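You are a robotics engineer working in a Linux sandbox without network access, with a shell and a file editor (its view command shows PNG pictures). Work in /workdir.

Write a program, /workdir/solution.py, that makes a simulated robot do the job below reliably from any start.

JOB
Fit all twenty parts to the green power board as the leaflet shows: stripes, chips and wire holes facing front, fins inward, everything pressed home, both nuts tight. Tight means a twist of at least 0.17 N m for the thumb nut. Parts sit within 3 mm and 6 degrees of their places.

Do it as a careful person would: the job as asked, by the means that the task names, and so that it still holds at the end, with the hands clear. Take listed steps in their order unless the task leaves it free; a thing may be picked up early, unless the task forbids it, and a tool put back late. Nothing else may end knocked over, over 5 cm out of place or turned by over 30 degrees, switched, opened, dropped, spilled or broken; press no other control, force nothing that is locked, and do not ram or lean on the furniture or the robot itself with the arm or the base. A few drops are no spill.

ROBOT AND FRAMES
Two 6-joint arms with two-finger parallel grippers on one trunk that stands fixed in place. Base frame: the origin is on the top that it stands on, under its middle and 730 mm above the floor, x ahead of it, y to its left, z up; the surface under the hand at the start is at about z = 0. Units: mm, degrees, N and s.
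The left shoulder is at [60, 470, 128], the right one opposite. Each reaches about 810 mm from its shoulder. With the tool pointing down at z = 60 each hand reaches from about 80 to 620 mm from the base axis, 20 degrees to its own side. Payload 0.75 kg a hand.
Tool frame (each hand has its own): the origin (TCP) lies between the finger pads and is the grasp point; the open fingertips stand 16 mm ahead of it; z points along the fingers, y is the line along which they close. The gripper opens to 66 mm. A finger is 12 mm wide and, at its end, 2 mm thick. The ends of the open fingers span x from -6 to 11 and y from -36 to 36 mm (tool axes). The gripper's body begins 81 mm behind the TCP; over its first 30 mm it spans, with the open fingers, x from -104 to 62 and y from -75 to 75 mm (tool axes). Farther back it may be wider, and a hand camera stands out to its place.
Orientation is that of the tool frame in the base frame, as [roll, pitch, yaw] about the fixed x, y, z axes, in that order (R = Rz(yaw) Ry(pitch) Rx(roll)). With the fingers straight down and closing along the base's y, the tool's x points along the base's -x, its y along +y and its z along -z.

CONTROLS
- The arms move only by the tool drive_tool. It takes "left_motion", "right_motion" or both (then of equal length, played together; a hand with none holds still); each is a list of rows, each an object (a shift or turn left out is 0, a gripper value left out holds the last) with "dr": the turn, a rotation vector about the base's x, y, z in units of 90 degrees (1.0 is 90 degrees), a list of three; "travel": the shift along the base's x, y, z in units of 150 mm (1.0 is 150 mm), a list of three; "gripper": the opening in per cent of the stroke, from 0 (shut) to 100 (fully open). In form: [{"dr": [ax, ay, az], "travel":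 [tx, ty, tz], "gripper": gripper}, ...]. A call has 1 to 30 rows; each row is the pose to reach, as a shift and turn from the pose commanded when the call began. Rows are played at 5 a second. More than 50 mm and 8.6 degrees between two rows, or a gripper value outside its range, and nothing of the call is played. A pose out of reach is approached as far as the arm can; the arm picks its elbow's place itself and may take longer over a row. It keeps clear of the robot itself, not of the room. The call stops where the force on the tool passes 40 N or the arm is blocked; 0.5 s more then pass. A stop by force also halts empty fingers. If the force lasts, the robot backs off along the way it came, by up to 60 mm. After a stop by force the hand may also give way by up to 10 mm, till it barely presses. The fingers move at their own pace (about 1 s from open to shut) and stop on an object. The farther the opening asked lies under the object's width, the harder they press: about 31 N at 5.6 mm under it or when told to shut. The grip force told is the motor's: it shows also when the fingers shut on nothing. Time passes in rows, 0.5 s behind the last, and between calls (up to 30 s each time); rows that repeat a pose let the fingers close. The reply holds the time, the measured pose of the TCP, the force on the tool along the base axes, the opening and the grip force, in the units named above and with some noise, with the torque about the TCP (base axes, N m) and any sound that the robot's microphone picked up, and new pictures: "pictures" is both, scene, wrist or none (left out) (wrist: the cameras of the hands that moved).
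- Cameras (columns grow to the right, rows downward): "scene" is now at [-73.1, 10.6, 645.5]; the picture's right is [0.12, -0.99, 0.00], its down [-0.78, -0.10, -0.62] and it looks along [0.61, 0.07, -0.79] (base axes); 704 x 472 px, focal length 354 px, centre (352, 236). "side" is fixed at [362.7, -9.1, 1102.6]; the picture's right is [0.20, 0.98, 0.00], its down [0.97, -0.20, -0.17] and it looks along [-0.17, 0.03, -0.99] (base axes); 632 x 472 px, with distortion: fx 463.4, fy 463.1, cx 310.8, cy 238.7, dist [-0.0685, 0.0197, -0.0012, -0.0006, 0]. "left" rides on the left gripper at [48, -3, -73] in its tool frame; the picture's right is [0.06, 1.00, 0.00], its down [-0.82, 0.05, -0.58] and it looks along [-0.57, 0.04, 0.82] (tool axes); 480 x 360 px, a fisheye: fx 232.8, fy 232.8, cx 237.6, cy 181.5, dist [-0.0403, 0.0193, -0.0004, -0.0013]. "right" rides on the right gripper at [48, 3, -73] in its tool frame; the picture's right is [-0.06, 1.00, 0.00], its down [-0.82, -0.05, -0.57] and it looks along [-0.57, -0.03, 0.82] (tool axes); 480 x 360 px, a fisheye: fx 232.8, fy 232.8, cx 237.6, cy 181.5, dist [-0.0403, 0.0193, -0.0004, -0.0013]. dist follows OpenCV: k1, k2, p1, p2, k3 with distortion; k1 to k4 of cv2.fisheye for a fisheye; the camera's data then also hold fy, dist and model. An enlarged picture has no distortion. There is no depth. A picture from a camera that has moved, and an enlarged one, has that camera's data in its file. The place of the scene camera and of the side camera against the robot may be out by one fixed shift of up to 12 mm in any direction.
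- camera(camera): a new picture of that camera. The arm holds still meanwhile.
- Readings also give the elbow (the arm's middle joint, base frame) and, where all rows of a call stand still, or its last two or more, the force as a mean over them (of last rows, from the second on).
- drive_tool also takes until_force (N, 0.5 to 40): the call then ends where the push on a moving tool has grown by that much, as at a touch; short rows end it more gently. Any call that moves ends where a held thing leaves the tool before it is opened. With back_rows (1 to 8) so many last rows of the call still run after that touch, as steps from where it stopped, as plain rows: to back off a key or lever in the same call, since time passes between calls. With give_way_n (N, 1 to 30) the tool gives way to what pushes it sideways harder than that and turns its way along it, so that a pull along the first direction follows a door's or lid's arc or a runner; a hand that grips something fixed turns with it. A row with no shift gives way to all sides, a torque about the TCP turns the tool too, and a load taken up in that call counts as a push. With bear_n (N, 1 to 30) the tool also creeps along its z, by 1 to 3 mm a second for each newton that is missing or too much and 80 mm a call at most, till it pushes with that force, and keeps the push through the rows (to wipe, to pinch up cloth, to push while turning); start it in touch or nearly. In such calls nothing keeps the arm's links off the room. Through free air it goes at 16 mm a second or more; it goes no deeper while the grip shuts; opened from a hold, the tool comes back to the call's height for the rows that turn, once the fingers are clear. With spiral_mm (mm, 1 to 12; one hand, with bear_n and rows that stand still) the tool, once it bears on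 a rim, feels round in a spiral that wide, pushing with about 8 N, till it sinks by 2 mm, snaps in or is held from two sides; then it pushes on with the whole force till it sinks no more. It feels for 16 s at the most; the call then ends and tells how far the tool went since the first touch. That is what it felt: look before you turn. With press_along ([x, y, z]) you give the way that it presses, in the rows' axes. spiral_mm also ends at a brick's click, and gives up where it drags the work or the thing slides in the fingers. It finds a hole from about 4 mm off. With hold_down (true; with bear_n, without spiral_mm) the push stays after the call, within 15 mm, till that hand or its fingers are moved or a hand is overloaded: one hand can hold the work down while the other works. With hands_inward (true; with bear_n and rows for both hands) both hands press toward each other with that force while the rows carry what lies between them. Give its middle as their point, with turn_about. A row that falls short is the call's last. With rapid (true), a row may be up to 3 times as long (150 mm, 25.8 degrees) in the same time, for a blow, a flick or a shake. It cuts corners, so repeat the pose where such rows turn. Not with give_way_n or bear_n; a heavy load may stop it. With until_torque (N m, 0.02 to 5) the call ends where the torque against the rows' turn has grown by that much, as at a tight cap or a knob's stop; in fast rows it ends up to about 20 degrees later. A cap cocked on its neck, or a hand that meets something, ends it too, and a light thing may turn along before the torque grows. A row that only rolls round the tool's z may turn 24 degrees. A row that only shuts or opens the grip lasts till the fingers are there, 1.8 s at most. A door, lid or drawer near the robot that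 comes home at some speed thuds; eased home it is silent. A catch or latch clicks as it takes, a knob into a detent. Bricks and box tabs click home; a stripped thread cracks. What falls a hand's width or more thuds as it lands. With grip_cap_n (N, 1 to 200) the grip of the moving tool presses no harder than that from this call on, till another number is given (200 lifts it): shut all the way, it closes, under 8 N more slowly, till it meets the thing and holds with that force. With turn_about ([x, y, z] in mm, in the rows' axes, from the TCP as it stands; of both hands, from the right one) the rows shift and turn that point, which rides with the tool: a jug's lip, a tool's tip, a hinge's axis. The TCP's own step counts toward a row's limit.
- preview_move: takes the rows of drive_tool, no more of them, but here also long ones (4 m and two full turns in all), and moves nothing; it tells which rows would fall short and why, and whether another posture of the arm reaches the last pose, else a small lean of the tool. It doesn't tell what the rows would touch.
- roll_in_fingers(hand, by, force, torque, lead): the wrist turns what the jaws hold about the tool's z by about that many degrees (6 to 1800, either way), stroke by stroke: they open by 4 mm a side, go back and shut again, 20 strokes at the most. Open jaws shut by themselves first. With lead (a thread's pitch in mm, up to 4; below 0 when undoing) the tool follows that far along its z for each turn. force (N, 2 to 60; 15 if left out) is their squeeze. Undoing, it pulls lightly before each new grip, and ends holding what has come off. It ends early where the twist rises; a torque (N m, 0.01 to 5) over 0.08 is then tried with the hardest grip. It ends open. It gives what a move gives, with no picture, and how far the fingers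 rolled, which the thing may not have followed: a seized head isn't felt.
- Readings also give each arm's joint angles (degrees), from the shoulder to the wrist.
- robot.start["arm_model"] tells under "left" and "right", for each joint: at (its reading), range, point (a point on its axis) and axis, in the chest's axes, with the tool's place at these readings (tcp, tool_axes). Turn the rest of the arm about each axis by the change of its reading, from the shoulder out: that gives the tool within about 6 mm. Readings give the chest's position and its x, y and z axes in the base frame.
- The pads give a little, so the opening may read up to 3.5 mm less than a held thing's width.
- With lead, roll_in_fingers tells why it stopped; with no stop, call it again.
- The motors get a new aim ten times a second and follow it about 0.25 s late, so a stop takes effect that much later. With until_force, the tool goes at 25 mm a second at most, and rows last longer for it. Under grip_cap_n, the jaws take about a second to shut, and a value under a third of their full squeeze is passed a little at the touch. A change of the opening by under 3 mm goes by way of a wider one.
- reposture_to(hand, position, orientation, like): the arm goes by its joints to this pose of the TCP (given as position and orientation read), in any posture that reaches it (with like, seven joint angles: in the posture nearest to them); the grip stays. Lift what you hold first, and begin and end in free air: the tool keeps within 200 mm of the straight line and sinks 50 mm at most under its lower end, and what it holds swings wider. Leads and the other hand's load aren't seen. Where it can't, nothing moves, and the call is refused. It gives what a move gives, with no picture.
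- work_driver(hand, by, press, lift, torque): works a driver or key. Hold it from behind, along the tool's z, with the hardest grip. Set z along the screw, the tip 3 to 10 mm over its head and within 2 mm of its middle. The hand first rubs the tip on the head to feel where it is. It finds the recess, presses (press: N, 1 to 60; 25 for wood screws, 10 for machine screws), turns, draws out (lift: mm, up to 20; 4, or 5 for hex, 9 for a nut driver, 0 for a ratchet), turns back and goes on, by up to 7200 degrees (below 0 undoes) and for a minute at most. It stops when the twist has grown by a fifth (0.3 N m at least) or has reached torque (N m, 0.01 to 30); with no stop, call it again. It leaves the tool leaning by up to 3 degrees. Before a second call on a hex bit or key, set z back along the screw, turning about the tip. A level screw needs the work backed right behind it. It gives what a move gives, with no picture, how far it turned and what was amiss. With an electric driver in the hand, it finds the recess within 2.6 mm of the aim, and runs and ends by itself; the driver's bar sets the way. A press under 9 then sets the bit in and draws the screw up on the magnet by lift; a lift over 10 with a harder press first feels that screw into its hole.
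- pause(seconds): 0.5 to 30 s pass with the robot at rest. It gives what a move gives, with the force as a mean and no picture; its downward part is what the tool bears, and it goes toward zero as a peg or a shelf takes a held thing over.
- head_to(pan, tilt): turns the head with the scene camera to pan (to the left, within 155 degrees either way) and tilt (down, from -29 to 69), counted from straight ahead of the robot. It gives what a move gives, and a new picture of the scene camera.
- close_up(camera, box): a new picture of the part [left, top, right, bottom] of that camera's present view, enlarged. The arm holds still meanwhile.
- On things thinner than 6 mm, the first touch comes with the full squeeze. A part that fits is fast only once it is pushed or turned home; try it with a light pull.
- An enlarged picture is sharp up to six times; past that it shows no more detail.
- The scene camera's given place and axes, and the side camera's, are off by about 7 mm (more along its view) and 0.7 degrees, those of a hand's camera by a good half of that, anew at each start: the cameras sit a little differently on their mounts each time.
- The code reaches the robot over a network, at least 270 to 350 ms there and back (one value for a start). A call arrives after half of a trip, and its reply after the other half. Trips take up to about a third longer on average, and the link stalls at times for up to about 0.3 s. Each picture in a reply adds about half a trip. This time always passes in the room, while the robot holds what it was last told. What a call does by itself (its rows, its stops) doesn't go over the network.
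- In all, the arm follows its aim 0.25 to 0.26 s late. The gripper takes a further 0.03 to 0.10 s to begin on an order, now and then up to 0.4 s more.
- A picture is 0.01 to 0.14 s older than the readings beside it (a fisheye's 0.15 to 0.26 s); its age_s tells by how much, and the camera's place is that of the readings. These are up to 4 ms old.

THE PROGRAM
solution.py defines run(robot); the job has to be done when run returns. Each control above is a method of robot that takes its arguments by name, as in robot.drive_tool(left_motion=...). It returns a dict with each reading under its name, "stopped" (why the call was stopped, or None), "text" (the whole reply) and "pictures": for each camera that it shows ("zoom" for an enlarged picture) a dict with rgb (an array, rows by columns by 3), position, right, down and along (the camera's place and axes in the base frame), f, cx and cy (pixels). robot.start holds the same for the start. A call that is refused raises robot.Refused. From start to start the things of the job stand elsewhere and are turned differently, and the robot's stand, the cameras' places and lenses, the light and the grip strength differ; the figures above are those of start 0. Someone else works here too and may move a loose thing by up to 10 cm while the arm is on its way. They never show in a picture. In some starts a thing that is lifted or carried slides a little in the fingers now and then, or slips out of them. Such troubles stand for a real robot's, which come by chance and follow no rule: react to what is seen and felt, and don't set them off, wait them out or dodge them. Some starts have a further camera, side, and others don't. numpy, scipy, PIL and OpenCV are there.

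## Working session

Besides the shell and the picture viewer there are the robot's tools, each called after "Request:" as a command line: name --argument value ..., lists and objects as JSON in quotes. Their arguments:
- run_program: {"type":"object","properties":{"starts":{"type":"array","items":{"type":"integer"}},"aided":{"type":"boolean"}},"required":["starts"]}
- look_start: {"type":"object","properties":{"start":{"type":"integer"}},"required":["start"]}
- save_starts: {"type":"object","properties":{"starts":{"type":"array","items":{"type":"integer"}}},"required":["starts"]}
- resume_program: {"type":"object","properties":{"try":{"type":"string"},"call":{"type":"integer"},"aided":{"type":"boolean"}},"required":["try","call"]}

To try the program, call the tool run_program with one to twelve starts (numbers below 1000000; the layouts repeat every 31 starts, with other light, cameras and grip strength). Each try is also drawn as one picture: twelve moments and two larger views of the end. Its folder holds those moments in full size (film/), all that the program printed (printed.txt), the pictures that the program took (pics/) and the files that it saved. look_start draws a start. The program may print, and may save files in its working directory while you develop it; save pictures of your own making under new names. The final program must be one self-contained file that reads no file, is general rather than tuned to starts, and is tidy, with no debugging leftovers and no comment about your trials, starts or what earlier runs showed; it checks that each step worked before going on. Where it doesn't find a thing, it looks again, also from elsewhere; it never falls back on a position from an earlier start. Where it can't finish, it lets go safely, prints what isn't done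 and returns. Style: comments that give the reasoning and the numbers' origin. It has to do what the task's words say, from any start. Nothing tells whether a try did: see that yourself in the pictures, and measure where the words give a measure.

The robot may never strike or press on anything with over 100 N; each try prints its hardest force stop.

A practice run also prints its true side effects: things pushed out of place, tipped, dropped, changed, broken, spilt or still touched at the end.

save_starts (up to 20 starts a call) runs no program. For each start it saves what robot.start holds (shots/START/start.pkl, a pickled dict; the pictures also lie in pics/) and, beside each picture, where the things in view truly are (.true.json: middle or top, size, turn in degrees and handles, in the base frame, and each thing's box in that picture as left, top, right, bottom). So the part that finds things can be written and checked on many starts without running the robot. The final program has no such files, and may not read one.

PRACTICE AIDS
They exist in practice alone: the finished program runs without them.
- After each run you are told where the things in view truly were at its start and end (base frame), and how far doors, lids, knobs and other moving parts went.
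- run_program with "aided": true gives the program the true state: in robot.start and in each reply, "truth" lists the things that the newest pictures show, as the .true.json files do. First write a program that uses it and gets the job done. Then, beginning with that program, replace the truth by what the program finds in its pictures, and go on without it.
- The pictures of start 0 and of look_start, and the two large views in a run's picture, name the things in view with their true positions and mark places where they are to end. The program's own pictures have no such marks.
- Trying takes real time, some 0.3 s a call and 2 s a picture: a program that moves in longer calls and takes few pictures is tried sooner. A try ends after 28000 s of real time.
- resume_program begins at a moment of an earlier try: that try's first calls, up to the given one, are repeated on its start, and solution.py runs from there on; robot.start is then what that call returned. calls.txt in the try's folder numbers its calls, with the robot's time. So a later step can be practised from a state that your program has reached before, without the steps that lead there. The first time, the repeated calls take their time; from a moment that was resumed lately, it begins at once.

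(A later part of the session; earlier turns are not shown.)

```bash
cd /workdir; cat src/h_job.py
```

```text
# ------------------------------------------------------------------------------------------------
# The hands' work
# ------------------------------------------------------------------------------------------------

ROLL = 150.0               # how far the wrist rolls either way in a stroke; its stops lie at 175
SEATED = 3.2               # a part that is home is seen at most this high; on its pins it stands 6 mm higher
TIGHT = 0.24               # N m beyond the wrist's friction: 0.17 is asked for, and the fingers slip from about 0.3


class Hands:
    """Getting about, and measuring parts with the hands' cameras."""

    def __init__(self, robot):
        self.link = Link(robot)
        self.arms = {side: Arm(self.link, side) for side in ('left', 'right')}
        self.bench = Bench(self.link)

    def dump(self):  #DBG
        return dict(arms={s: {k: v for k, v in a.__dict__.items() if k not in ('link', 'held')} for s, a in self.arms.items()}, held={s: a.held and ([p.shape for p in self.bench.parts].index(a.held[0]), a.held[1]) for s, a in self.arms.items()}, parts=[(p.T, p.state, p.tried, p.strayed) for p in self.bench.parts], bench={k: getattr(self.bench, k) for k in ('T', 'head', 'eye')}, views=[dbg_pack(v) for v in self.bench.first_views] if DBG.views else [], n=DBG.n)  #DBG

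    def lowest(self, arm, tool):
        return min(apply(T, shape.points)[:, 2].min() if k else (T @ TIPS)[2, 3] - 4
                   for k, (shape, T) in enumerate(arm.carried(tool)))

    def rise(self, arm):
        """Gets the hand into free air."""
        if arm.meets:
            arm.meets = False
            if not arm.held:
                arm.move(arm.tool() @ pose(z=-70), pace=15, free=False)
            arm.swing(arm.ready)
        tool = arm.tool()
        short = CLEAR - self.lowest(arm, tool)
        if short > 8:
            arm.move(arm.within_reach(raised(tool, short + 4)), pace=25)

    def travel(self, arm, T, opening=None):
        """Up, across and down to T."""
        self.rise(arm)
        short = CLEAR - self.lowest(arm, T)
        if short > 8:
            arm.move(arm.within_reach(raised(T, short)), opening)
            arm.move(arm.within_reach(T), pace=25)
        else:
            arm.move(arm.within_reach(T), opening)

    def park(self, arm):
        """Up and outward, where the arm hides neither the board nor a mat from the head."""
        if not arm.parked:
            self.rise(arm)
            arm.move(pose(350, -500 * arm.sense, 280) @ DOWN, opening=40)
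            arm.parked = True

    def call_up(self, arm):
        """Clears the way for an arm. The first time, it looks at the board and at its mat from high up."""
        for other in self.arms.values():
            if other is not arm:
                self.park(other)
        if len(arm.fixes) < 2:
            self.rise(arm)
            for support, aside in (('board', pose(-40, -60 * arm.sense)), (arm.side, pose())):
                T = self.bench.T[support] @ aside
                for shift in ((-40, 0, 160), (-70, 20, 190)):
                    arm.move(pose(*(T[:3, 3] + shift)) @ DOWN, opening=FULL_OPENING)
                    if arm.take_bearings(self.bench.on(support), T):
                        break
                else:
                    raise Trouble('no bearings')

    def bearings(self, arm, support, near, but=None):
        view = arm.take_bearings(self.bench.on(support, but), pose(*near[:2, 3], self.bench.T[support][2, 3]))
        if not view:
            raise Trouble('no bearings')
        return view

    def measure_part(self, arm, part, others, T, pivot, doubt, view=None):
        """Fits a part, thought to be at T, in the given picture of the hand's camera or in a close one."""
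        tool = arm.tool()
        view = view or arm.view(apply(inv(tool), corners(part.shape, T, 4)))
        fit = Fit([view], [(part.shape, T)], others + arm.carried(tool)[:1], pivot, doubt)
        dbg_fit('part', fit, view)  #DBG
        return fit

    def measure_hold(self, arm, part, others, doubt):
        """Finds how the part sits in the fingers. It may have slid, or pivoted between them."""
        tool = arm.tool()
        T = tool @ arm.held[1]
        view = arm.view(apply(inv(tool), corners(part.shape, T, 6)))
        arm.check_hold()
        best = None
        for doubt in (doubt, [2.5, 1, 5, 2, 6, 2], [3, 1, 8, 2, 16, 2], [5, 2, 6, 8, 10, 8]):
            fit = self.measure_part(arm, part, others, T, tool @ TIPS, doubt, view)
            if not best or fit.quality > best.quality + 0.06:          # more freedom alone gains a little
                best = fit
            if best.quality > 0.7:
                break
        if best.quality < 0.52:
            raise Trouble('it is not seen in the fingers')
        arm.held = (part.shape, inv(tool) @ best.move @ T)
        note('  hold', unstep(inv(TIPS) @ arm.held[1] @ part.planned @ TIPS))  #DBG
        return view

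    def seat(self, arm, part, height):
        """How far the part stands off its place, as a step; None if it isn't seen there.

        Its holes leave it little play but in height: it is about that high, or stands on its pins.
        """
        place = self.bench.place(part)
        view, others = self.bearings(arm, 'board', place, part), self.bench.on('board', part)
        if norm(view.T[:3, 3] - place[:3, 3]) > 170:
            view = arm.view(apply(inv(arm.tool()), corners(part.shape, place, 10)))
        fits = [(self.measure_part(arm, part, others, raised(place, h), place, [0.5, 0.5, 2, 2, 2, 2], view), h)
                for h in (height, height + 5)]
        fit, height = fits[int(fits[1][0].quality > fits[0][0].quality + 0.1)]
        note('  SITS' if arm.held else 'RESULT', part.name, 'q%.2f' % fit.quality, fit.step + (0, 0, height, 0, 0, 0))  #DBG
        return fit.step + (0, 0, height, 0, 0, 0) if fit.quality > 0.55 else None

    def sits(self, arm, part, height=0.0):
        off = self.seat(arm, part, height)
        return off is not None and norm(off[:2]) < 2 and off[2] < height + SEATED and norm(off[3:]) < 5


Finding = collections.namedtuple('Finding', 'T quality merit sure')


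class Searching(Hands):
    """Finding a part that has fallen or been moved."""

    def candidates(self, view, part, spot, ways):
        """Poses that the part may have near a spot, fitted to the view; the likeliest first."""
        known, ground = self.bench.everything(part), self.bench.ground(spot)
        poses = [T for T in self.bench.usual(part) if norm(T[:2, 3] - spot[:2]) < 25 + part.shape.radius]
        # It may also lie on top of other parts.
        for height in (ground, spot[2]) if spot[2] > ground + 12 else (ground,):
            poses += guesses(view, part.shape, ways, spot, height, known)
        return sorted((self.tested(view, part, T, [2, 2, 2, 7, 7, 7]) for T in poses), key=lambda found: -found.merit)

    def tested(self, view, part, T, doubt):
        """Fits the part near T and judges the fit. Edges alone are misled by stripes, colours alone by a shadow."""
        known = self.bench.everything(part)
        fit = Fit([view], [(part.shape, T)], known, pose(*apply(T, part.shape.middle)), doubt)
        area, gain = explained(view, part.shape, fit.move @ T, known)
        dbg_fit('tested', fit, view, np.r_[area, gain]) if DBG.all else 0  #DBG
        sunk = -gap(apply(fit.move @ T, part.shape.points), known)          # no deeper than its pins are long
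        sure = fit.count > 50 and gain > -0.02 and fit.quality + 2 * min(gain, 0.07) > 0.72
        sure |= fit.count > 400 and fit.quality > 0.85                      # grey fins look much like the table
        return Finding(fit.move @ T, fit.quality, fit.quality ** 2 * area * max(gain + 0.15, 0.02), sure and sunk < 8)

    def best_double(self, view, part, T):
        """Which of a pose and its doubles the edges, then the pins and then the colours speak for: index and finding."""
        known, poses = self.bench.everything(part), [T @ turn for turn in (np.eye(4), *part.doubles)]
        found = [self.tested(view, part, T, [1, 1, 1.5, 2, 2, 2]) for T in poses]
        pins = {k: pins_seen(view, part.shape, f.T, known) for k, f in enumerate(found)
                if f.quality > max(other.quality for other in found) - 0.12}
        left = [k for k in pins if pins[k] > max(pins.values()) - 0.4]
        note('  doubles', np.round([f.quality for f in found], 2), {k: round(float(v), 1) for k, v in pins.items()})  #DBG
        best = left[likeliest([view], part.shape, [poses[k] for k in left], known)]
        return best, found[best]

    def settle(self, part, view, close, poses, ways):
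        """The part's pose from a first view, the poses that it suggests and a close view; None if it isn't there.

        The two cameras may disagree by a centimetre, but hardly in their turn.
        """
        middle = apply(poses[0], part.shape.middle)
        found = [self.tested(close, part, T, [5, 5, 3, 5, 5, 5]) for T in poses[:3]]
        found = sorted(found + self.candidates(close, part, middle * (1, 1, 0), ways), key=lambda f: -f.merit)[:4]
        T = max(found, key=lambda f: f.merit + self.tested(view, part, f.T, [5, 5, 3, 2, 2, 2]).merit).T
        _, found = self.best_double(close, part, T)
        self.last = found  #DBG
        return found.T if found.sure else None

    def hover(self, point, height):
        """Brings the nearer hand over a point, and lets it take bearings if a support is in view."""
        arm = min(self.arms.values(), key=lambda arm: arm.outward(pose(*point))[1])
        self.call_up(arm)
        self.travel(arm, pose(*point[:2], height) @ DOWN, FULL_OPENING)
        with contextlib.suppress(Trouble):
            self.bearings(arm, self.bench.nearest(point + (60, 0, 0)), pose(*point))
        return arm

    def examine(self, part, view, spot, ways):
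        """Tells whether the part lies at a spot of a view. A hand's camera has to bear it out from above."""
        found = self.candidates(view, part, spot, ways)
        dbg_fit('guess', Fit([view], [(part.shape, found[0].T)], [], found[0].T, [0.1] * 6), view, [found[0].quality])  #DBG
        if max(f.quality for f in found) < 0.4:
            return False
        poses, middle = [f.T for f in found], part.shape.middle
        for _ in range(2):
            arm = self.hover(apply(poses[0], middle), CLEAR + 22)
            close = arm.view(apply(inv(arm.tool()), corners(part.shape, poses[0], part.shape.radius)))
            T = self.settle(part, view, close, poses, ways)
            dbg_fit('found', Fit([close], [(part.shape, self.last.T)], [], self.last.T, [0.1] * 6), close, np.r_[self.last[1:], apply(self.last.T, middle), self.last.T[2, :3]])  #DBG
            if T is None:
                return False
            if norm(apply(T, middle) - apply(poses[0], middle)) < 0.5 * part.shape.radius:
                break                         # otherwise the picture may have cut it off
            poses = [T]
        part.T, part.state = T, 'stray'
        for state, usual, rise in zip(('packed', 'set'), self.bench.usual(part), (0, part.stop)):
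            # Its pins or its thread hold it if it stands this near; all turns of a nut are alike.
            offs = [unstep(inv(usual) @ T @ twin) for twin in part.twins]
            if any(norm(off[:2]) < 2.5 and off[2] < rise + SEATED and norm(off[3:5]) < 5 and abs(off[5]) < 16 for off in offs):
                part.T, part.state = raised(usual, max(0, offs[0][2]) if rise else 0), state
        part.strayed |= part.state == 'stray'
        note('FOUND', part.name, part.state, unstep(part.T))  #DBG
        return True

    def locate(self, part):
        """Looks with the head, and then with the hands behind whatever may hide the part from it."""
        bench, ways = self.bench, ways_to_lie(part.shape)
        for arm in self.arms.values():
            self.park(arm)
        for side in self.arms:
            for reach, turn in ((50, 20), (125, 48)):          # a mat is a loose thing too
                with contextlib.suppress(Trouble):
                    bench.find_mat(side, bench.T[side], reach, turn)
                    break
        spots_seen = [apply(T, part.shape.middle) for T in bench.usual(part)
                      if self.tested(bench.view(corners(part.shape, T, 20)), part, T, [1, 1, 2, 2, 2, 2]).sure]
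        spots_seen += bench.sightings(part)[:5]
        note('SPOTS', np.array(spots_seen).round().tolist())  #DBG
        views = [bench.view(spot + (20 + 1.5 * part.shape.radius) * np.vstack([np.eye(3), -np.eye(3)])) for spot in spots_seen]
        if any(self.examine(part, view, spot, ways) for view, spot in zip(views, spots_seen)):
            return
        stations = [bench.T['board'][:3, 3] + (x, y, 0) for x in (-190, -50, 80) for y in (-230, -80, 80, 230)]
        stations += [bench.T[side][:3, 3] + (x, 0, 0) for side in self.arms for x in (-110, 50)]
        for point in sorted(stations, key=lambda point: norm(point[:2] - part.T[:2, 3])):
            arm = self.hover(point, 200)
            known = bench.everything(part) + arm.carried(arm.tool())
            near = [spot for _, spot in spots(arm.view(), part.shape, known, count=3)
                    if norm(spot[:2] - point[:2]) < 160 and spot[2] < CLEAR]
            views = [arm.view(apply(inv(arm.tool()), corners(part.shape, pose(*spot), 20))) for spot in near]
            if any(self.examine(part, view, spot, ways) for view, spot in zip(views, near)):
                return
        raise Trouble('it is nowhere to be seen')


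class Fetching(Searching):
    """Getting a part into a grip that suits its place."""

    def choose_route(self, part):
        for route in routes(part, self.arms.values(), self.bench):
            if route[1:] and route[1] and meeting(part, [(grip.arm, grip.pose) for grip in route]) is None:
                continue
            if route[0].arm.clears_itself(part.T @ route[0].pose):
                twin = (route[-1] or route[0]).twin
                part.T = part.T @ twin
                note('GRIP', part.name, [g and (g.arm.side, round(float(g.cost), 1), g.width, unstep(inv(twin) @ g.pose @ TIPS @ inv(DOWN)).round().astype(int).tolist()) for g in route])  #DBG
                return [grip and grip._replace(pose=inv(twin) @ grip.pose) for grip in route]
        raise Trouble('no grip reaches it')

    def sight(self, arm, part):
        """Looks at the part that is to be picked. In its mat it can only be shifted and turned a little."""
        if part.state == 'packed':
            view = self.bearings(arm, part.side, part.T)
            fit = self.measure_part(arm, part, self.bench.on(part.side, part), part.T, part.T, [1.5, 1.5, 0.3, 0.2, 0.2, 2], view)
        else:
            with contextlib.suppress(Trouble):
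                self.bearings(arm, self.bench.nearest(part.T[:3, 3]), part.T)
            middle = pose(*apply(part.T, part.shape.middle))
            for doubt in (2.5, 9):            # away from the supports, the hand is less sure of where it is
< truncated lines 263-327 >
...aker.carried(taker.tool()), pose(*apply(T, part.shape.middle))
        for doubt in (doubt, 2.3 * doubt):
            view = taker.view(apply(inv(taker.tool()), corners(part.shape, T, 5 + 3 * doubt)))
            rough = Fit([view], giver.carried(T @ inv(giver.held[1])), cover, middle, [doubt] * 3 + [1.3 + doubt / 4] * 3)
            others, offered = giver.carried(rough.move @ T @ inv(giver.held[1]))
            fit = Fit([view], [offered], [others] + cover, rough.move @ middle, [1.2, 1.2, 1.2, 1.5, 1.5, 1.5])
            dbg_fit('meet', rough, view, np.r_[fit.quality, fit.step])  #DBG
            if fit.quality > 0.6 and rough.quality > 0.35 or rough.quality > 0.6:
                return fit.move @ rough.move @ T
        raise Trouble('the other hand does not see it')

    def hand_over(self, part, giver, grip):
        taker, tips = grip.arm, TIPS[:3, 3]
        T = meeting(part, [(giver, inv(giver.held[1])), (taker, grip.pose)])
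        if T is None:
            raise Trouble('the hands cannot meet')
        self.rise(giver)
        giver.meets = True
        giver.swing(T @ inv(giver.held[1]))
        self.measure_hold(giver, part, [], [1.5, 0.8, 3, 1.5, 3, 1.5])
        T = giver.tool() @ giver.held[1]
        over = -apply(inv(grip.pose @ TIPS), part.shape.points)[:, 2].min()
        taker.grip(grip.opening)
        taker.swing(T @ grip.pose @ pose(z=-over - 40))
        taker.meets = True
        # Neither arm has bearings in this posture, so the taker goes by what it sees of the part and the other's fingers.
        T = self.sight_offer(part, giver, taker, T, 8)
        for back, doubt in ((over + 8, 2.5), (7, 1.5)):
            taker.home_in(T @ grip.pose @ pose(z=-back), tips, 3, 3, 2)
            T = self.sight_offer(part, giver, taker, T, doubt)
        taker.home_in(T @ grip.pose, tips, 1.5)
        giver.check_hold()
        self.shut_on(taker, part, T, grip)
        giver.held = None
        giver.grip(opened(giver.get('opening')))
        self.park(giver)
        self.measure_hold(taker, part, [], [2, 1, 2, 3, 3, 3])

    def fetch(self, part):
        """Gives the arm that then holds the part ready for fitting."""
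        if part.state == 'stray': dbg_state('stray%d' % self.bench.parts.index(part), self)  #DBG
        route = self.choose_route(part)
        for grip in filter(None, reversed(route)):
            self.call_up(grip.arm)
        self.pick(part, route[0])
        if not route[-1]:
            raise Trouble('it has to be gripped anew')
        if route[1:]:
            self.hand_over(part, route[0].arm, route[1])
        return route[-1].arm

    def lay_down(self, arm):
        """Puts what the hand holds on the bare table, if possible on a side that it rests on."""
        (shape, held), things = arm.held, self.bench.everything()
        spots = [pose(x, y, 0, yaw) for x, y in self.bench.bare() if y * arm.sense < 0 for yaw in range(0, 360, 30)]
        ways = [way @ inv(held) for way, rests in ways_to_lie(shape) if rests and slant((way @ inv(held))[:3, 2], (0, 0, -1)) < 48]

        def cost(T):
            T = raised(T, 3 - self.lowest(arm, T))
            return (strain(arm, T, opened(arm.get('opening')), things) + 0.05 * slant(T[:3, 2], (0, 0, -1))
                    - 0.3 * gap(apply(T @ held, shape.points), things[:-1]))

        T = min((spot @ way for spot in spots for way in ways or [DOWN]), key=cost)
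        self.travel(arm, raised(T, 12 - self.lowest(arm, T)))
        arm.move(raised(T, 1 - self.lowest(arm, T)), pace=5, free=False)
        arm.held = None
        arm.grip(opened(arm.get('opening')))


class Fitting(Fetching):
    """Putting a part into its place."""

    def sight_place(self, arm, part, doubt):
        self.bearings(arm, 'board', self.bench.place(part))
        return self.measure_hold(arm, part, self.bench.on('board'), doubt)

    def turn_round(self, arm, part, double):
        """Takes it that the held part is this double of what it seemed, and offers it to its place that way."""
        arm.held = (part.shape, arm.held[1] @ double)
        note('  TURNED ROUND')  #DBG
        if strain(arm, self.over_place(arm, part, 0), opened(arm.get('opening'), 8), self.bench.on('board')) == np.inf:
            raise Trouble('it is held the wrong way round')
        self.travel(arm, self.over_place(arm, part, part.travel + 24))

    def over_place(self, arm, part, height):
        """The tool's pose that holds the part so high over its place."""
        return raised(self.bench.place(part), height) @ inv(arm.held[1])

    def height(self, arm, part):
        return (inv(self.bench.place(part)) @ arm.tool() @ arm.held[1])[2, 3]

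    def sink(self, arm, part):
        """Lowers the part step by step till it is home or stands on something. Gives its height then."""
        height = self.height(arm, part)
        while True:
            goal = max(height - 7, part.stop - 1)
            arm.move(self.over_place(arm, part, goal), pace=5, free=False)
            before, height = height, self.height(arm, part)
            note('    sink', unstep(inv(self.bench.place(part)) @ arm.tool() @ arm.held[1]), arm.get('force'))  #DBG
            if height < part.stop + 1 or before - height < 2 or height - goal > 4:
                return height

    def snapped(self):
        """A part snaps as it goes home, and pops if it is pulled out again."""
        return self.link.heard.rfind('snap') > self.link.heard.rfind('pop')

    def press_home(self, arm, part):
        """Presses a part that has found its holes. A clip takes 12 to 15 N, other parts next to nothing."""
        home = raised(arm.tool(), min(0, part.stop - self.height(arm, part)))
        for force in (12, 18, 25) if part.snaps else (6, 14):
            if not self.snapped():
                arm.press(home, force, arm.held[1][:3, 3])
                note('    pressed', force, self.height(arm, part), arm.get('mean force'), self.link.heard)  #DBG
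            if self.snapped() or not part.snaps:
                arm.slacken()
                if self.snapped() or self.sits(arm, part, part.stop):
                    return True
        return False

    def insert(self, arm, part):
        self.link.heard = ''
        self.travel(arm, self.over_place(arm, part, part.travel + 24))
        if part.strayed and part.doubles:
            view, tool = self.sight_place(arm, part, [1.5, 0.8, 3, 1.5, 3, 1.5]), arm.tool()
            poses = [tool @ arm.held[1] @ turn for turn in (np.eye(4), *part.doubles)]
            if best := likeliest([view], part.shape, poses, self.bench.on('board') + arm.carried(tool)[:1]):
                self.turn_round(arm, part, part.doubles[best - 1])
        for count, spiral in enumerate((3, 4, 5, 4)):
            # What tells the two ways round apart may be hidden, as the relay's pins are.
            if count == 2 and part.strayed and len(part.doubles) == 1:
                self.turn_round(arm, part, part.doubles[0])
            self.sight_place(arm, part, [1.5, 0.8, 3, 1.5, 3, 1.5])
            arm.home_in(self.over_place(arm, part, part.travel + 8), arm.held[1][:3, 3], 2, 3)
            self.sight_place(arm, part, [0.7, 0.5, 1.5, 1, 1.5, 1])
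            arm.home_in(self.over_place(arm, part, part.travel + 4), arm.held[1][:3, 3], 0.8, 3, 4)
            if self.sink(arm, part) > part.travel - 2.5 and not self.snapped():
                arm.drive([arm.command] * 3, bear_n=15 if part.snaps else 9, spiral_mm=spiral, press_along=[0, 0, -1])
                note('    SPIRAL', self.height(arm, part))  #DBG
                if not self.snapped() and part.stop + 4 < self.height(arm, part) < part.travel - 2:
                    self.sink(arm, part)
            if (self.snapped() or self.height(arm, part) < part.travel - 1.5) and self.press_home(arm, part):
                arm.held, part.T, part.state = None, raised(self.bench.place(part), part.stop), 'set'
                return
            note('    RETRY')  #DBG
            arm.move(raised(arm.tool(), part.travel + 12 - self.height(arm, part)), pace=6, free=False)
        raise Trouble('it would not go in')

    def stroke(self, arm, friction):
        """Turns the gripped nut as far as the wrist goes. Tells whether it became tight."""
        start, twists = arm.tool()[:2, 3], [0.0]
        while arm.rolled() < ROLL - 8:
            if twists[-1] < 0.08 and not arm.roll(ROLL - arm.rolled(), until_torque=0.15)['stopped']:
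                friction.append(float(arm.get('ft_torque')[2]))
                break
            # A stop may have other causes, so the twist is read while the nut is turned on slowly.
            arm.roll(6, pace=3)
            twists.append(arm.get('ft_torque')[2] - np.clip(np.median(friction or [0.08]), 0.03, 0.12))
            note('    twist %.2f' % twists[-1], np.round(friction, 2), arm.rolled(), arm.get('opening'), norm(arm.tool()[:2, 3] - start))  #DBG
            if min(twists[-2:]) > TIGHT - 0.04 and twists[-1] + twists[-2] > 2 * TIGHT:
                return True
            # Fingers that slip on the nut soon slide off it.
            if twists[-1] < max(twists) - 0.07 or norm(arm.tool()[:2, 3] - start) > 4:
                break
        return False

    def screw(self, arm, part):
        """Runs the nut down with strokes of the wrist. The robot's own rolling wanders off so low a nut."""
        place, axis, friction = self.bench.place(part), (0, 0, TIPS[2, 3]), []
        height = part.T[2, 3] - place[2, 3]

        def around_nut():
            """The nut has to lie on the wrist's axis, which passes a little beside the fingertips' middle."""
            return pose(*apply(place, (0, 0, height + 6)), yaw_of(arm.tool() @ DOWN)) @ DOWN @ pose(z=-axis[2])

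        for _ in range(18):
            if arm.get('opening') > 28:
                arm.home_in(around_nut(), axis, 1.2, 2, 4)
                arm.grip(0)
            if not 18 < arm.get('opening') < 26:
                raise Trouble('the fingers did not get the nut')
            if height > part.stop - 1.5:
                arm.press(arm.tool(), 3, axis)            # till the thread has caught, the nut only lies on its post
            else:
                arm.slacken()
            tight = self.stroke(arm, friction)
            arm.slacken(opening=36)
            if not tight:
                if norm(arm.miss(around_nut(), axis)[:2]) > 3:
                    arm.home_in(around_nut(), axis, 2, 4)
                arm.roll(-ROLL - arm.rolled())
            off = self.seat(arm, part, height)
            if off is None or norm(off[:2]) > 2.5:
                raise Trouble('the nut is not on its post')
            height = off[2]
            note('    nut at %.2f' % height, tight)  #DBG
            if tight and height < 1.2:
                return
        raise Trouble('the nut would not screw down')

    def let_go(self, arm, part):
        if arm.get('gripper_force') > 5:
            arm.grip(arm.get('opening') + 9)
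        over = self.bench.place(part)[2, 3] + part.top + 12 - (arm.tool() @ TIPS)[2, 3]
        arm.move(raised(arm.tool(), over), pace=10, free=False)
        if not self.sits(arm, part):
            raise Trouble('it does not sit right')


class Job(Fitting):
    def prepare(self):
        for attempt, tilt in enumerate((56, 50, 62)):
            try:
                for arm in self.arms.values():
                    self.park(arm)
                    arm.measure_mount()
                return self.bench.survey(tilt)
            except Trouble:
                if attempt == 2:
                    raise

    def holder(self):
        return next((arm for arm in self.arms.values() if arm.held), None)

    def free_hands(self):
        """Lets go of everything, so that nothing falls, and lifts the hands clear."""
        for arm in sorted(self.arms.values(), key=lambda arm: bool(arm.held)):
            if arm.held:
                self.lay_down(arm)
            elif arm.get('gripper_force') > 5 and arm.get('opening') > 0.3:
                arm.slacken(opening=arm.get('opening') + 9)
            self.park(arm)

    def attempt(self, part):
        """Fits a part from whatever state it is in."""
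        if part.state == 'lost':
            self.free_hands()
            self.locate(part)
        if part.state == 'set':
            arm = self.return_to(part)
        else:
            arm = self.fetch(part)
            self.insert(arm, part)
        if part.stop:
            self.screw(arm, part)
        self.let_go(arm, part)
        part.T, part.state = self.bench.place(part), 'fitted'

    def return_to(self, part):
        """Brings an open hand back over a part that is in its place already. Gives the arm."""
        grips = fitting_grips(part, self.arms.values(), self.bench)
        if not grips:
            raise Trouble('no grip reaches it')
        arm, tool = grips[0].arm, part.T @ grips[0].pose
        self.call_up(arm)
        self.travel(arm, raised(tool, part.top + 12), max(grips[0].opening, 36))
        self.bearings(arm, 'board', part.T)
        return arm

    def complete(self, part):
        for attempt in range(8):
            try:
                return self.attempt(part)
            except Trouble as trouble:
                note('TROUBLE', part.name, trouble); print('TROUBLE', DBG.n, part.name, trouble)  #DBG
                part.state, reason = 'stray' if isinstance(trouble, Mistaken) else 'lost', trouble
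                if 'bearings' in str(trouble):
                    for arm in self.arms.values():
                        arm.fixes = arm.fixes[:1]
        raise Trouble(f'{part.name}: {reason}')

    def inspect(self):
        """Looks over the board for parts that have left their places. What the head doubts, a hand looks at."""
        bench = self.bench
        for arm in self.arms.values():
            self.park(arm)
        view = bench.view(corners(bench.shapes['board'], bench.T['board'], 10))
        for part in bench.parts:
            if part.state == 'fitted':
                fit = Fit([view], [(part.shape, part.T)], bench.on('board', part), part.T, [0.7, 0.7, 1, 2, 2, 2])
                if fit.quality < 0.62 or norm(fit.step[:3]) > 2.5:
                    dbg_fit('inspect', fit, view); note('DOUBTED', part.name)  #DBG
                    if not self.sits(self.hover(part.T[:3, 3], CLEAR + 22), part):
                        part.state = 'lost'

    def undone(self):
        return [part for part in self.bench.parts if part.state != 'fitted']

    def assemble(self):
        """Fits the parts in their order. One that has fallen may have knocked others out."""
        for _ in range(30):
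            if not self.undone():
                return
            part = self.undone()[0]
            dbg_state('before%d' % self.bench.parts.index(part), self)  #DBG
            self.complete(part)
            if part.strayed or not self.undone():
                self.inspect()
```

```bash
cd /workdir; sed -n 255,332p src/h_job.py
```

```text
        if part.state == 'packed':
            view = self.bearings(arm, part.side, part.T)
            fit = self.measure_part(arm, part, self.bench.on(part.side, part), part.T, part.T, [1.5, 1.5, 0.3, 0.2, 0.2, 2], view)
        else:
            with contextlib.suppress(Trouble):
                self.bearings(arm, self.bench.nearest(part.T[:3, 3]), part.T)
            middle = pose(*apply(part.T, part.shape.middle))
            for doubt in (2.5, 9):            # away from the supports, the hand is less sure of where it is
                view = arm.view(apply(inv(arm.tool()), corners(part.shape, part.T, 2 * doubt)))
                fit = self.measure_part(arm, part, self.bench.everything(part), part.T, middle, [doubt] * 3 + [2] * 3, view)
                if fit.quality > 0.65:
                    break
        if fit.quality < 0.55:
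            raise Trouble('it is not where it was')
        part.T = fit.move @ part.T
        return view

    def shut_on(self, arm, part, T, grip):
        """Grips the part that stands at T. The fingers draw it into line, but not along their faces."""
        arm.grip(0)
        note('  shut', unstep(inv(T @ grip.pose @ TIPS) @ arm.tool() @ TIPS), 'width', grip.width, arm.get('opening'))  #DBG
        if not max(0.3, grip.width - 6) < arm.get('opening') < grip.width + 3:
            arm.grip(grip.opening)
            raise Trouble('the fingers did not get it')
        off = unstep(inv(T @ grip.pose @ TIPS) @ arm.tool() @ TIPS) * (1, 0, 1, 0, 1, 0)
        arm.held, part.state = (part.shape, inv(grip.pose @ TIPS @ step(off) @ inv(TIPS))), 'held'
        part.planned = grip.pose  #DBG

    def pick(self, part, grip):
        arm, tips, packed = grip.arm, TIPS[:3, 3], part.state == 'packed'
        tool = part.T @ grip.pose
        part.tried.append(tool)
        # The hand comes down as steeply as it can with a finger on either side.
        up = (0, 0, 1) - tool[2, 1] * tool[:3, 1]
        up /= norm(up)
        over = ((apply(part.T, part.shape.points) - apply(tool, tips)) @ up).max()
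        self.travel(arm, pose(*up * (over + 24)) @ tool, grip.opening)
        view = self.sight(arm, part)
        if not packed and part.doubles:
            other, found = self.best_double(view, part, part.T)
            if other:
                part.T = found.T
                raise Mistaken('it lies another way round')
        arm.home_in(pose(*up * 9) @ part.T @ grip.pose, tips, 3)
        self.sight(arm, part)
        goal = part.T @ grip.pose
        goal = goal @ pose(yaw=DBG.askew)  #DBG
        if norm(arm.home_in(goal, tips, 1.3)) > 5:
            raise Trouble('the fingers did not get down to it')
        if not packed and apply(goal, tips)[2] < self.bench.ground(goal[:3, 3]) + 2:
            arm.press(raised(goal, -2), 2, tips)          # only the touch tells the height well enough for a flat thing
        self.shut_on(arm, part, part.T, grip)
        gripped = arm.tool()
        if packed and part.binds and not DBG.norock:
            # A long slot grips what is drawn a little askew; rocking lets the mat fall free each time it passes square.
            arm.drive([raised(arm.command, 1.2 * k) @ pose(yaw=2.5 * np.sin(k * np.pi / 3)) for k in range(1, 19)])
        arm.move(raised(gripped, 25), pace=8, free=False)
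        if packed and not self.mat_stayed(arm, part):
            arm.move(gripped, pace=8, free=False)
            arm.held = None
            arm.grip(grip.opening)
            raise Trouble('its mat came along')

    def mat_stayed(self, arm, part):
        """The mats are light: a part that binds in its hole takes its mat along."""
        view = arm.view()
        fit = Fit([view], self.bench.on(part.side), arm.carried(arm.tool()), pose(*part.T[:3, 3]), [1.5, 1.5, 2, 0.7, 0.7, 0.7])
        dbg_fit('stayed', fit, view)  #DBG
        return fit.quality > 0.5 and norm(fit.step[:3]) < 8 and norm(fit.step[3:]) < 3.5

    def sight_offer(self, part, giver, taker, T, doubt):
        """Where the taker sees the offered part. The giver's fingers help to find it, but they bend."""
        cover, middle = taker.carried(taker.tool()), pose(*apply(T, part.shape.middle))
        for doubt in (doubt, 2.3 * doubt):
            view = taker.view(apply(inv(taker.tool()), corners(part.shape, T, 5 + 3 * doubt)))
            rough = Fit([view], giver.carried(T @ inv(giver.held[1])), cover, middle, [doubt] * 3 + [1.3 + doubt / 4] * 3)
            others, offered = giver.carried(rough.move @ T @ inv(giver.held[1]))
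            fit = Fit([view], [offered], [others] + cover, rough.move @ middle, [1.2, 1.2, 1.2, 1.5, 1.5, 1.5])
```

```bash
cd /workdir; cat src/e_kit.py; cat src/z_dbg.py; cat dev/ed.py; cat dev/lg.sh
```

```text
# ------------------------------------------------------------------------------------------------
# The twenty parts, in the leaflet's order
# ------------------------------------------------------------------------------------------------

def pinch(width, turn, z, x=0.0, y=0.0):
    """A width between the fingers and where it is: the middle, with y the line along which they close."""
    return width, pose(x, y, z, turn)


def upright_pinch(width, z, y=0.0):
    """A pinch from the part's top to its bottom."""
    return width, pose(0, y, z, roll=90)


def grip_at(frame, lean):
    """The tool's pose for a pinch. Leaning towards its camera, the hand reaches farther."""
    return frame @ pose(pitch=-lean) @ DOWN @ inv(TIPS)


class Part:
    """One part and how it is handled.

    side     the side of its mat
    rest     its pose on its mat, as the kit is packed
    place    its pose on the board
    pinches  where it is held for fitting, the best first; low, since it can pivot between the fingers
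    holds    where else it can be held, to pick it up as it lies or to hand it over
    twins    turns that leave it the same thing
    doubles  turns after which it only looks much the same
    travel   how far it goes down from the first touch to its place
    snaps    whether it is heard to snap in
    binds    whether it tends to bind in its mat
    stop     how far over its place it comes to rest when pressed: a nut is screwed down the rest
    """

    def __init__(self, name, solids, side, rest, place, pinches, holds, twins=(), doubles=(),
                 travel=6.0, snaps=False, binds=False, stop=0.0):
        self.name, self.shape, self.side, self.rest, self.place = name, Shape(solids), side, rest, place
        self.pinches, self.holds, self.twins, self.doubles = pinches, holds, [np.eye(4), *twins], doubles
        self.travel, self.snaps, self.binds, self.stop = travel, snaps, binds, stop
        self.top = self.shape.points[:, 2].max()
        # It is 'packed' in its mat, 'stray' elsewhere, 'lost', 'held', 'set' at its place or 'fitted'.
        self.state, self.T = 'packed', None
        self.tried = []           # the hand's poses at earlier picks
        self.strayed = False      # once it has, it may be taken for one of its doubles


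def kit():
    half = [pose(yaw=180)]
    turns = [pose(yaw=a) for a in range(30, 360, 30)]

    def around(middle, **turn):
        return pose(z=middle) @ pose(**turn) @ pose(z=-middle)

    film = dict(pinches=[pinch(32, 0, 9), pinch(15, 90, 9), pinch(32, 0, 18), pinch(15, 90, 18)], twins=half,
                doubles=[around(12.5, roll=180)],
                holds=[pinch(32, 0, z) for z in (8, 13, 18)] + [pinch(15, 90, 13, y=y) for y in (-9, 0, 9)])
    sink = dict(pinches=[pinch(24, 90, 24)], doubles=[around(21, **{turn: 180}) for turn in ('roll', 'pitch', 'yaw')],
                holds=[pinch(24, 90, 21, y=y) for y in (-38, 0, 38)] + [upright_pinch(41.6, 21, y) for y in (-22, 0, 22)])
    nut = dict(pinches=[pinch(23, turn, 6) for turn in (135, 90, 0, 45)], twins=turns, travel=11.5, stop=4.5,
               holds=[pinch(23, turn, 11) for turn in range(0, 180, 15)] + [upright_pinch(16, 8)])
    cap = dict(pinches=[pinch(30, turn, z) for z in (12, 30) for turn in (90, 60, 120, 30, 150, 0)], doubles=turns,
               holds=[pinch(30, turn, z) for z in (10, 22, 34) for turn in range(0, 180, 15)], travel=6.5, snaps=True)

    def card(length):
        # It is pinched on its chip; lying flat, it can only be taken by its edges.
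        return dict(pinches=[pinch(5, 90, 20, x=-1.6)], doubles=half, travel=8, snaps=True, binds=True,
                    holds=[pinch(5, 90, 21, x=-1.6), upright_pinch(44, 14)] + [pinch(length, 0, z) for z in (9, 18, 27)])

    caps = [(-95.3, 0, -11), (-31.4, 180, 31), (32.3, 90, 73), (96.1, 0, 115)]
    return [
        Part('relay', relay(), 'right', pose(-78, -81), pose(28, -109),
             [pinch(30, 0, 8), pinch(20, 90, 8), pinch(30, 0, 15), pinch(20, 90, 15)],
             [pinch(30, 0, z) for z in (7, 11, 15)] + [pinch(20, 90, 11, y=y) for y in (-8, 0, 8)],
             doubles=[around(11, pitch=a) @ pose(yaw=b) for a in (0, 90, 180, 270) for b in (0, 180)][1:]),
        Part('small transformer', small_transformer(), 'right', pose(-12, -84.5), pose(-12, -16),
             [pinch(27, 0, 11), pinch(24, 90, 11), pinch(27, 0, 18)],
             [pinch(27, 0, 12), pinch(27, 0, 19), pinch(24, 90, 14)], half),
        Part('right film capacitor', film_capacitor(), 'left', pose(-37, 25.5), pose(-22, 42), **film),
        Part('left film capacitor', film_capacitor(), 'left', pose(-37, 94.6), pose(-22, 100), **film),
        Part('terminal block', terminal_block(), 'right', pose(-78, -4), pose(-80, -118, 10),
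             [pinch(24, 0, 5), pinch(14, 90, 5), pinch(24, 0, 11)],
             [pinch(24, 0, z) for z in (5, 10)] + [pinch(14, 90, 8, y=y) for y in (-6, 0, 6)], doubles=half, travel=8, snaps=True),
        Part('fuse', fuse(), 'right', pose(-78, 77, 12), pose(-82, -64, 9.2), [pinch(9.6, 90, -4)],
             [(10, pose(y=y, pitch=a) @ pose(yaw=90)) for y in (-13, 0, 13) for a in range(0, 180, 30)],
             [pose(pitch=a) @ pose(yaw=b) for a in range(0, 360, 10) for b in (0, 180)][1:], travel=7, snaps=True),
        Part('ring choke', choke(), 'right', pose(66, -52, yaw=-90), pose(74, -109), [pinch(18, 90, 10), pinch(36, 0, 20)],
             [(36, pose(z=22, roll=a)) for a in (-20, 0, 20)] + [upright_pinch(40, 20)]
             + [pinch(18, 90, z, y=y) for y, z in ((0, 10), (0, 34), (-12, 22), (12, 22))], half),
        Part('large transformer', large_transformer(), 'right', pose(66, 36), pose(62, -36), [pinch(41.5, 90, 21), pinch(54, 0, 24)],
             [pinch(41.5, 90, 24, y=y) for y in (-7, 0, 7)] + [pinch(54, 0, z) for z in (16, 24, 32)], half),
        Part('fan', fan(), 'left', pose(93, -71, yaw=-90), pose(50, 125), [pinch(50, 90, 24), pinch(15, 0, 28)],
             [pinch(50, 90, z) for z in (13, 25, 37)] + [pinch(15, 0, 25)] + [upright_pinch(50, 25)],
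             [around(25, pitch=a) @ pose(yaw=b) for a in (0, 90, 180, 270) for b in (0, 180)][1:], travel=17.5),
        Part('rear heat sink', heat_sink(), 'left', pose(21.2, 65.5), pose(74, 60), **sink),
        Part('front heat sink', heat_sink(), 'left', pose(21.2, -65.5), pose(26, 60, yaw=180), **sink),
        Part('clamp bar', clamp_bar(), 'left', pose(93, 50), pose(50, 60, 42), [pinch(40, 90, 2.5)],
             [pinch(40, 90, 4.5, y=y) for y in (-25, 0, 25)] + [upright_pinch(9, 4.5, y) for y in (-18, 0, 18)],
             [around(4.5, roll=a) @ pose(yaw=b) for a in (0, 180) for b in (0, 180)][1:], travel=20.5),
        Part('right thumb nut', thumb_nut(), 'left', pose(-37, -99), pose(50, 30, 51), **nut),
        Part('left thumb nut', thumb_nut(), 'left', pose(-37, -39), pose(50, 90, 51), **nut),
        *[Part(f'striped capacitor {k + 1}', striped_capacitor(), 'left', pose(-98, y, yaw=yaw), pose(-70, to), **cap)
          for k, (y, yaw, to) in enumerate(caps)],
        Part('red card', red_card(), 'right', pose(-14, -12.2, yaw=180), pose(-47, -94, 10), **card(39.6)),
        Part('blue card', blue_card(), 'right', pose(-10.4, 72.2), pose(-14, -100, 10), **card(51.6)),
    ]
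import pickle as _pk, time as _tm
from PIL import Image as _Im, ImageDraw as _Dr
np.set_printoptions(precision=2, suppress=True, linewidth=200)
class DBG:
    data = []; n = 0; pics = 0; t = 0.0; save = True; views = False; norock = False; all = False; askew = 0; log = open('log.txt', 'w')
def note(*a):
    print(DBG.n, '%.0fs' % DBG.t, *a, file=DBG.log, flush=True)
def dbg_call(name, kw, r):
    DBG.n += 1; DBG.t = r.get('time_s', DBG.t)
    if name in ('close_up', 'camera', 'head_to', 'preview_move'):
        if r.get('heard'): note('   heard', r['heard'])
        return
    h = kw.get('hand') or ('left' if 'left_motion' in kw else 'right')
    opts = {k: v for k, v in kw.items() if not k.endswith('_motion')}
    note('  ', name[:5], h[0], len(kw.get(h + '_motion', [])), opts or '', r[h + '_position'], 'F', r[h + '_force'], 'o', r[h + '_opening'], r[h + '_gripper_force'], r['stopped'] or '', *[f'{k}={v}' for k, v in r.items() if not k.startswith(('left_', 'right_', 'chest', 'head', 'text', 'time_s', 'stopped', 'pictures')) and 'joints allow' not in k], *([r[h + '_mean force']] if h + '_mean force' in r and 'bear_n' in kw else []))
def dbg_fit(tag, fit, view, extra=''):
    note('  fit', tag, 'q%.2f' % fit.quality, fit.count, fit.step, extra if len(extra) else '', '+-', fit.error)
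    if DBG.save:
        _pk.dump(dict(T=view.T, f=view.f, centre=view.centre, traces=[(t.pixels.astype(np.float32)) for t in getattr(fit, 'traces', [])], borne=getattr(fit, 'borne', None), rgb=cv2.imencode('.jpg', view.raw[..., ::-1], [1, 93])[1]), open(f'f{DBG.n:04d}_{tag}.pkl', 'wb'))
def dbg_state(tag, obj):
    link = obj.link; robot = link.robot; link.robot = None; rd = link.reading
    link.reading = {k: v for k, v in rd.items() if k != 'pictures'}
    try: _pk.dump(obj.dump(), open(f's{DBG.n:04d}_{tag}.state', 'wb'))
    finally: link.robot = robot; link.reading = rd
IDS = {(399, 444): 31, (313, 389): 32, (325, 367): 33, (274, 316): 34, (361, 424): 35, (340, 323): 36, (313, 278): 37, (283, 309): 38, (307, 285): 39, (401, 393): 40, (248, 387): 41, (392, 448): 42}
def start_id(robot):
    p = robot.start['left_position']; k = min(IDS, key=lambda k: abs(k[0] - p[0]) + abs(k[1] - p[1])); return IDS[k]
def dbg_pack(view):
    return dict(T=view.T, f=view.f, centre=view.centre, traces=[], borne=None, rgb=cv2.imencode('.jpg', view.raw[..., ::-1], [1, 95])[1])
def dbg_unpack(d):
    return View(dict(rgb=cv2.imdecode(d['rgb'], 1)[..., ::-1].copy(), f=d['f'], cx=d['centre'][0], cy=d['centre'][1]), d['T'])
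def edit(f,*pairs):
    s=open(f).read()
    for a,b in pairs:
        assert s.count(a)==1,(f,a,s.count(a))
        s=s.replace(a,b)
    open(f,'w').write(s)
def between(f,a,b,new):
    s=open(f).read(); i=s.index(a); j=s.index(b,i); open(f,'w').write(s[:i]+new+s[j:])
#!/bin/bash
# lg.sh run from to [grep -v pattern]
awk -v a=${2:-0} -v b=${3:-99999} '$1>=a && $1<=b' /workdir/runs/$1/log.txt | grep -v "${4:-  drive }" | sed -E 's/ \+- \[.*//; s/\[ +/[/g; s/ +\]/]/g; s/  +/ /g; s/([0-9]\.[0-9])[0-9]/\1/g; s/\. / /g; s/\.\]/]/g; s/ q0\.([0-9]) / q.\1 /' | cut -c1-${W:-150}
```

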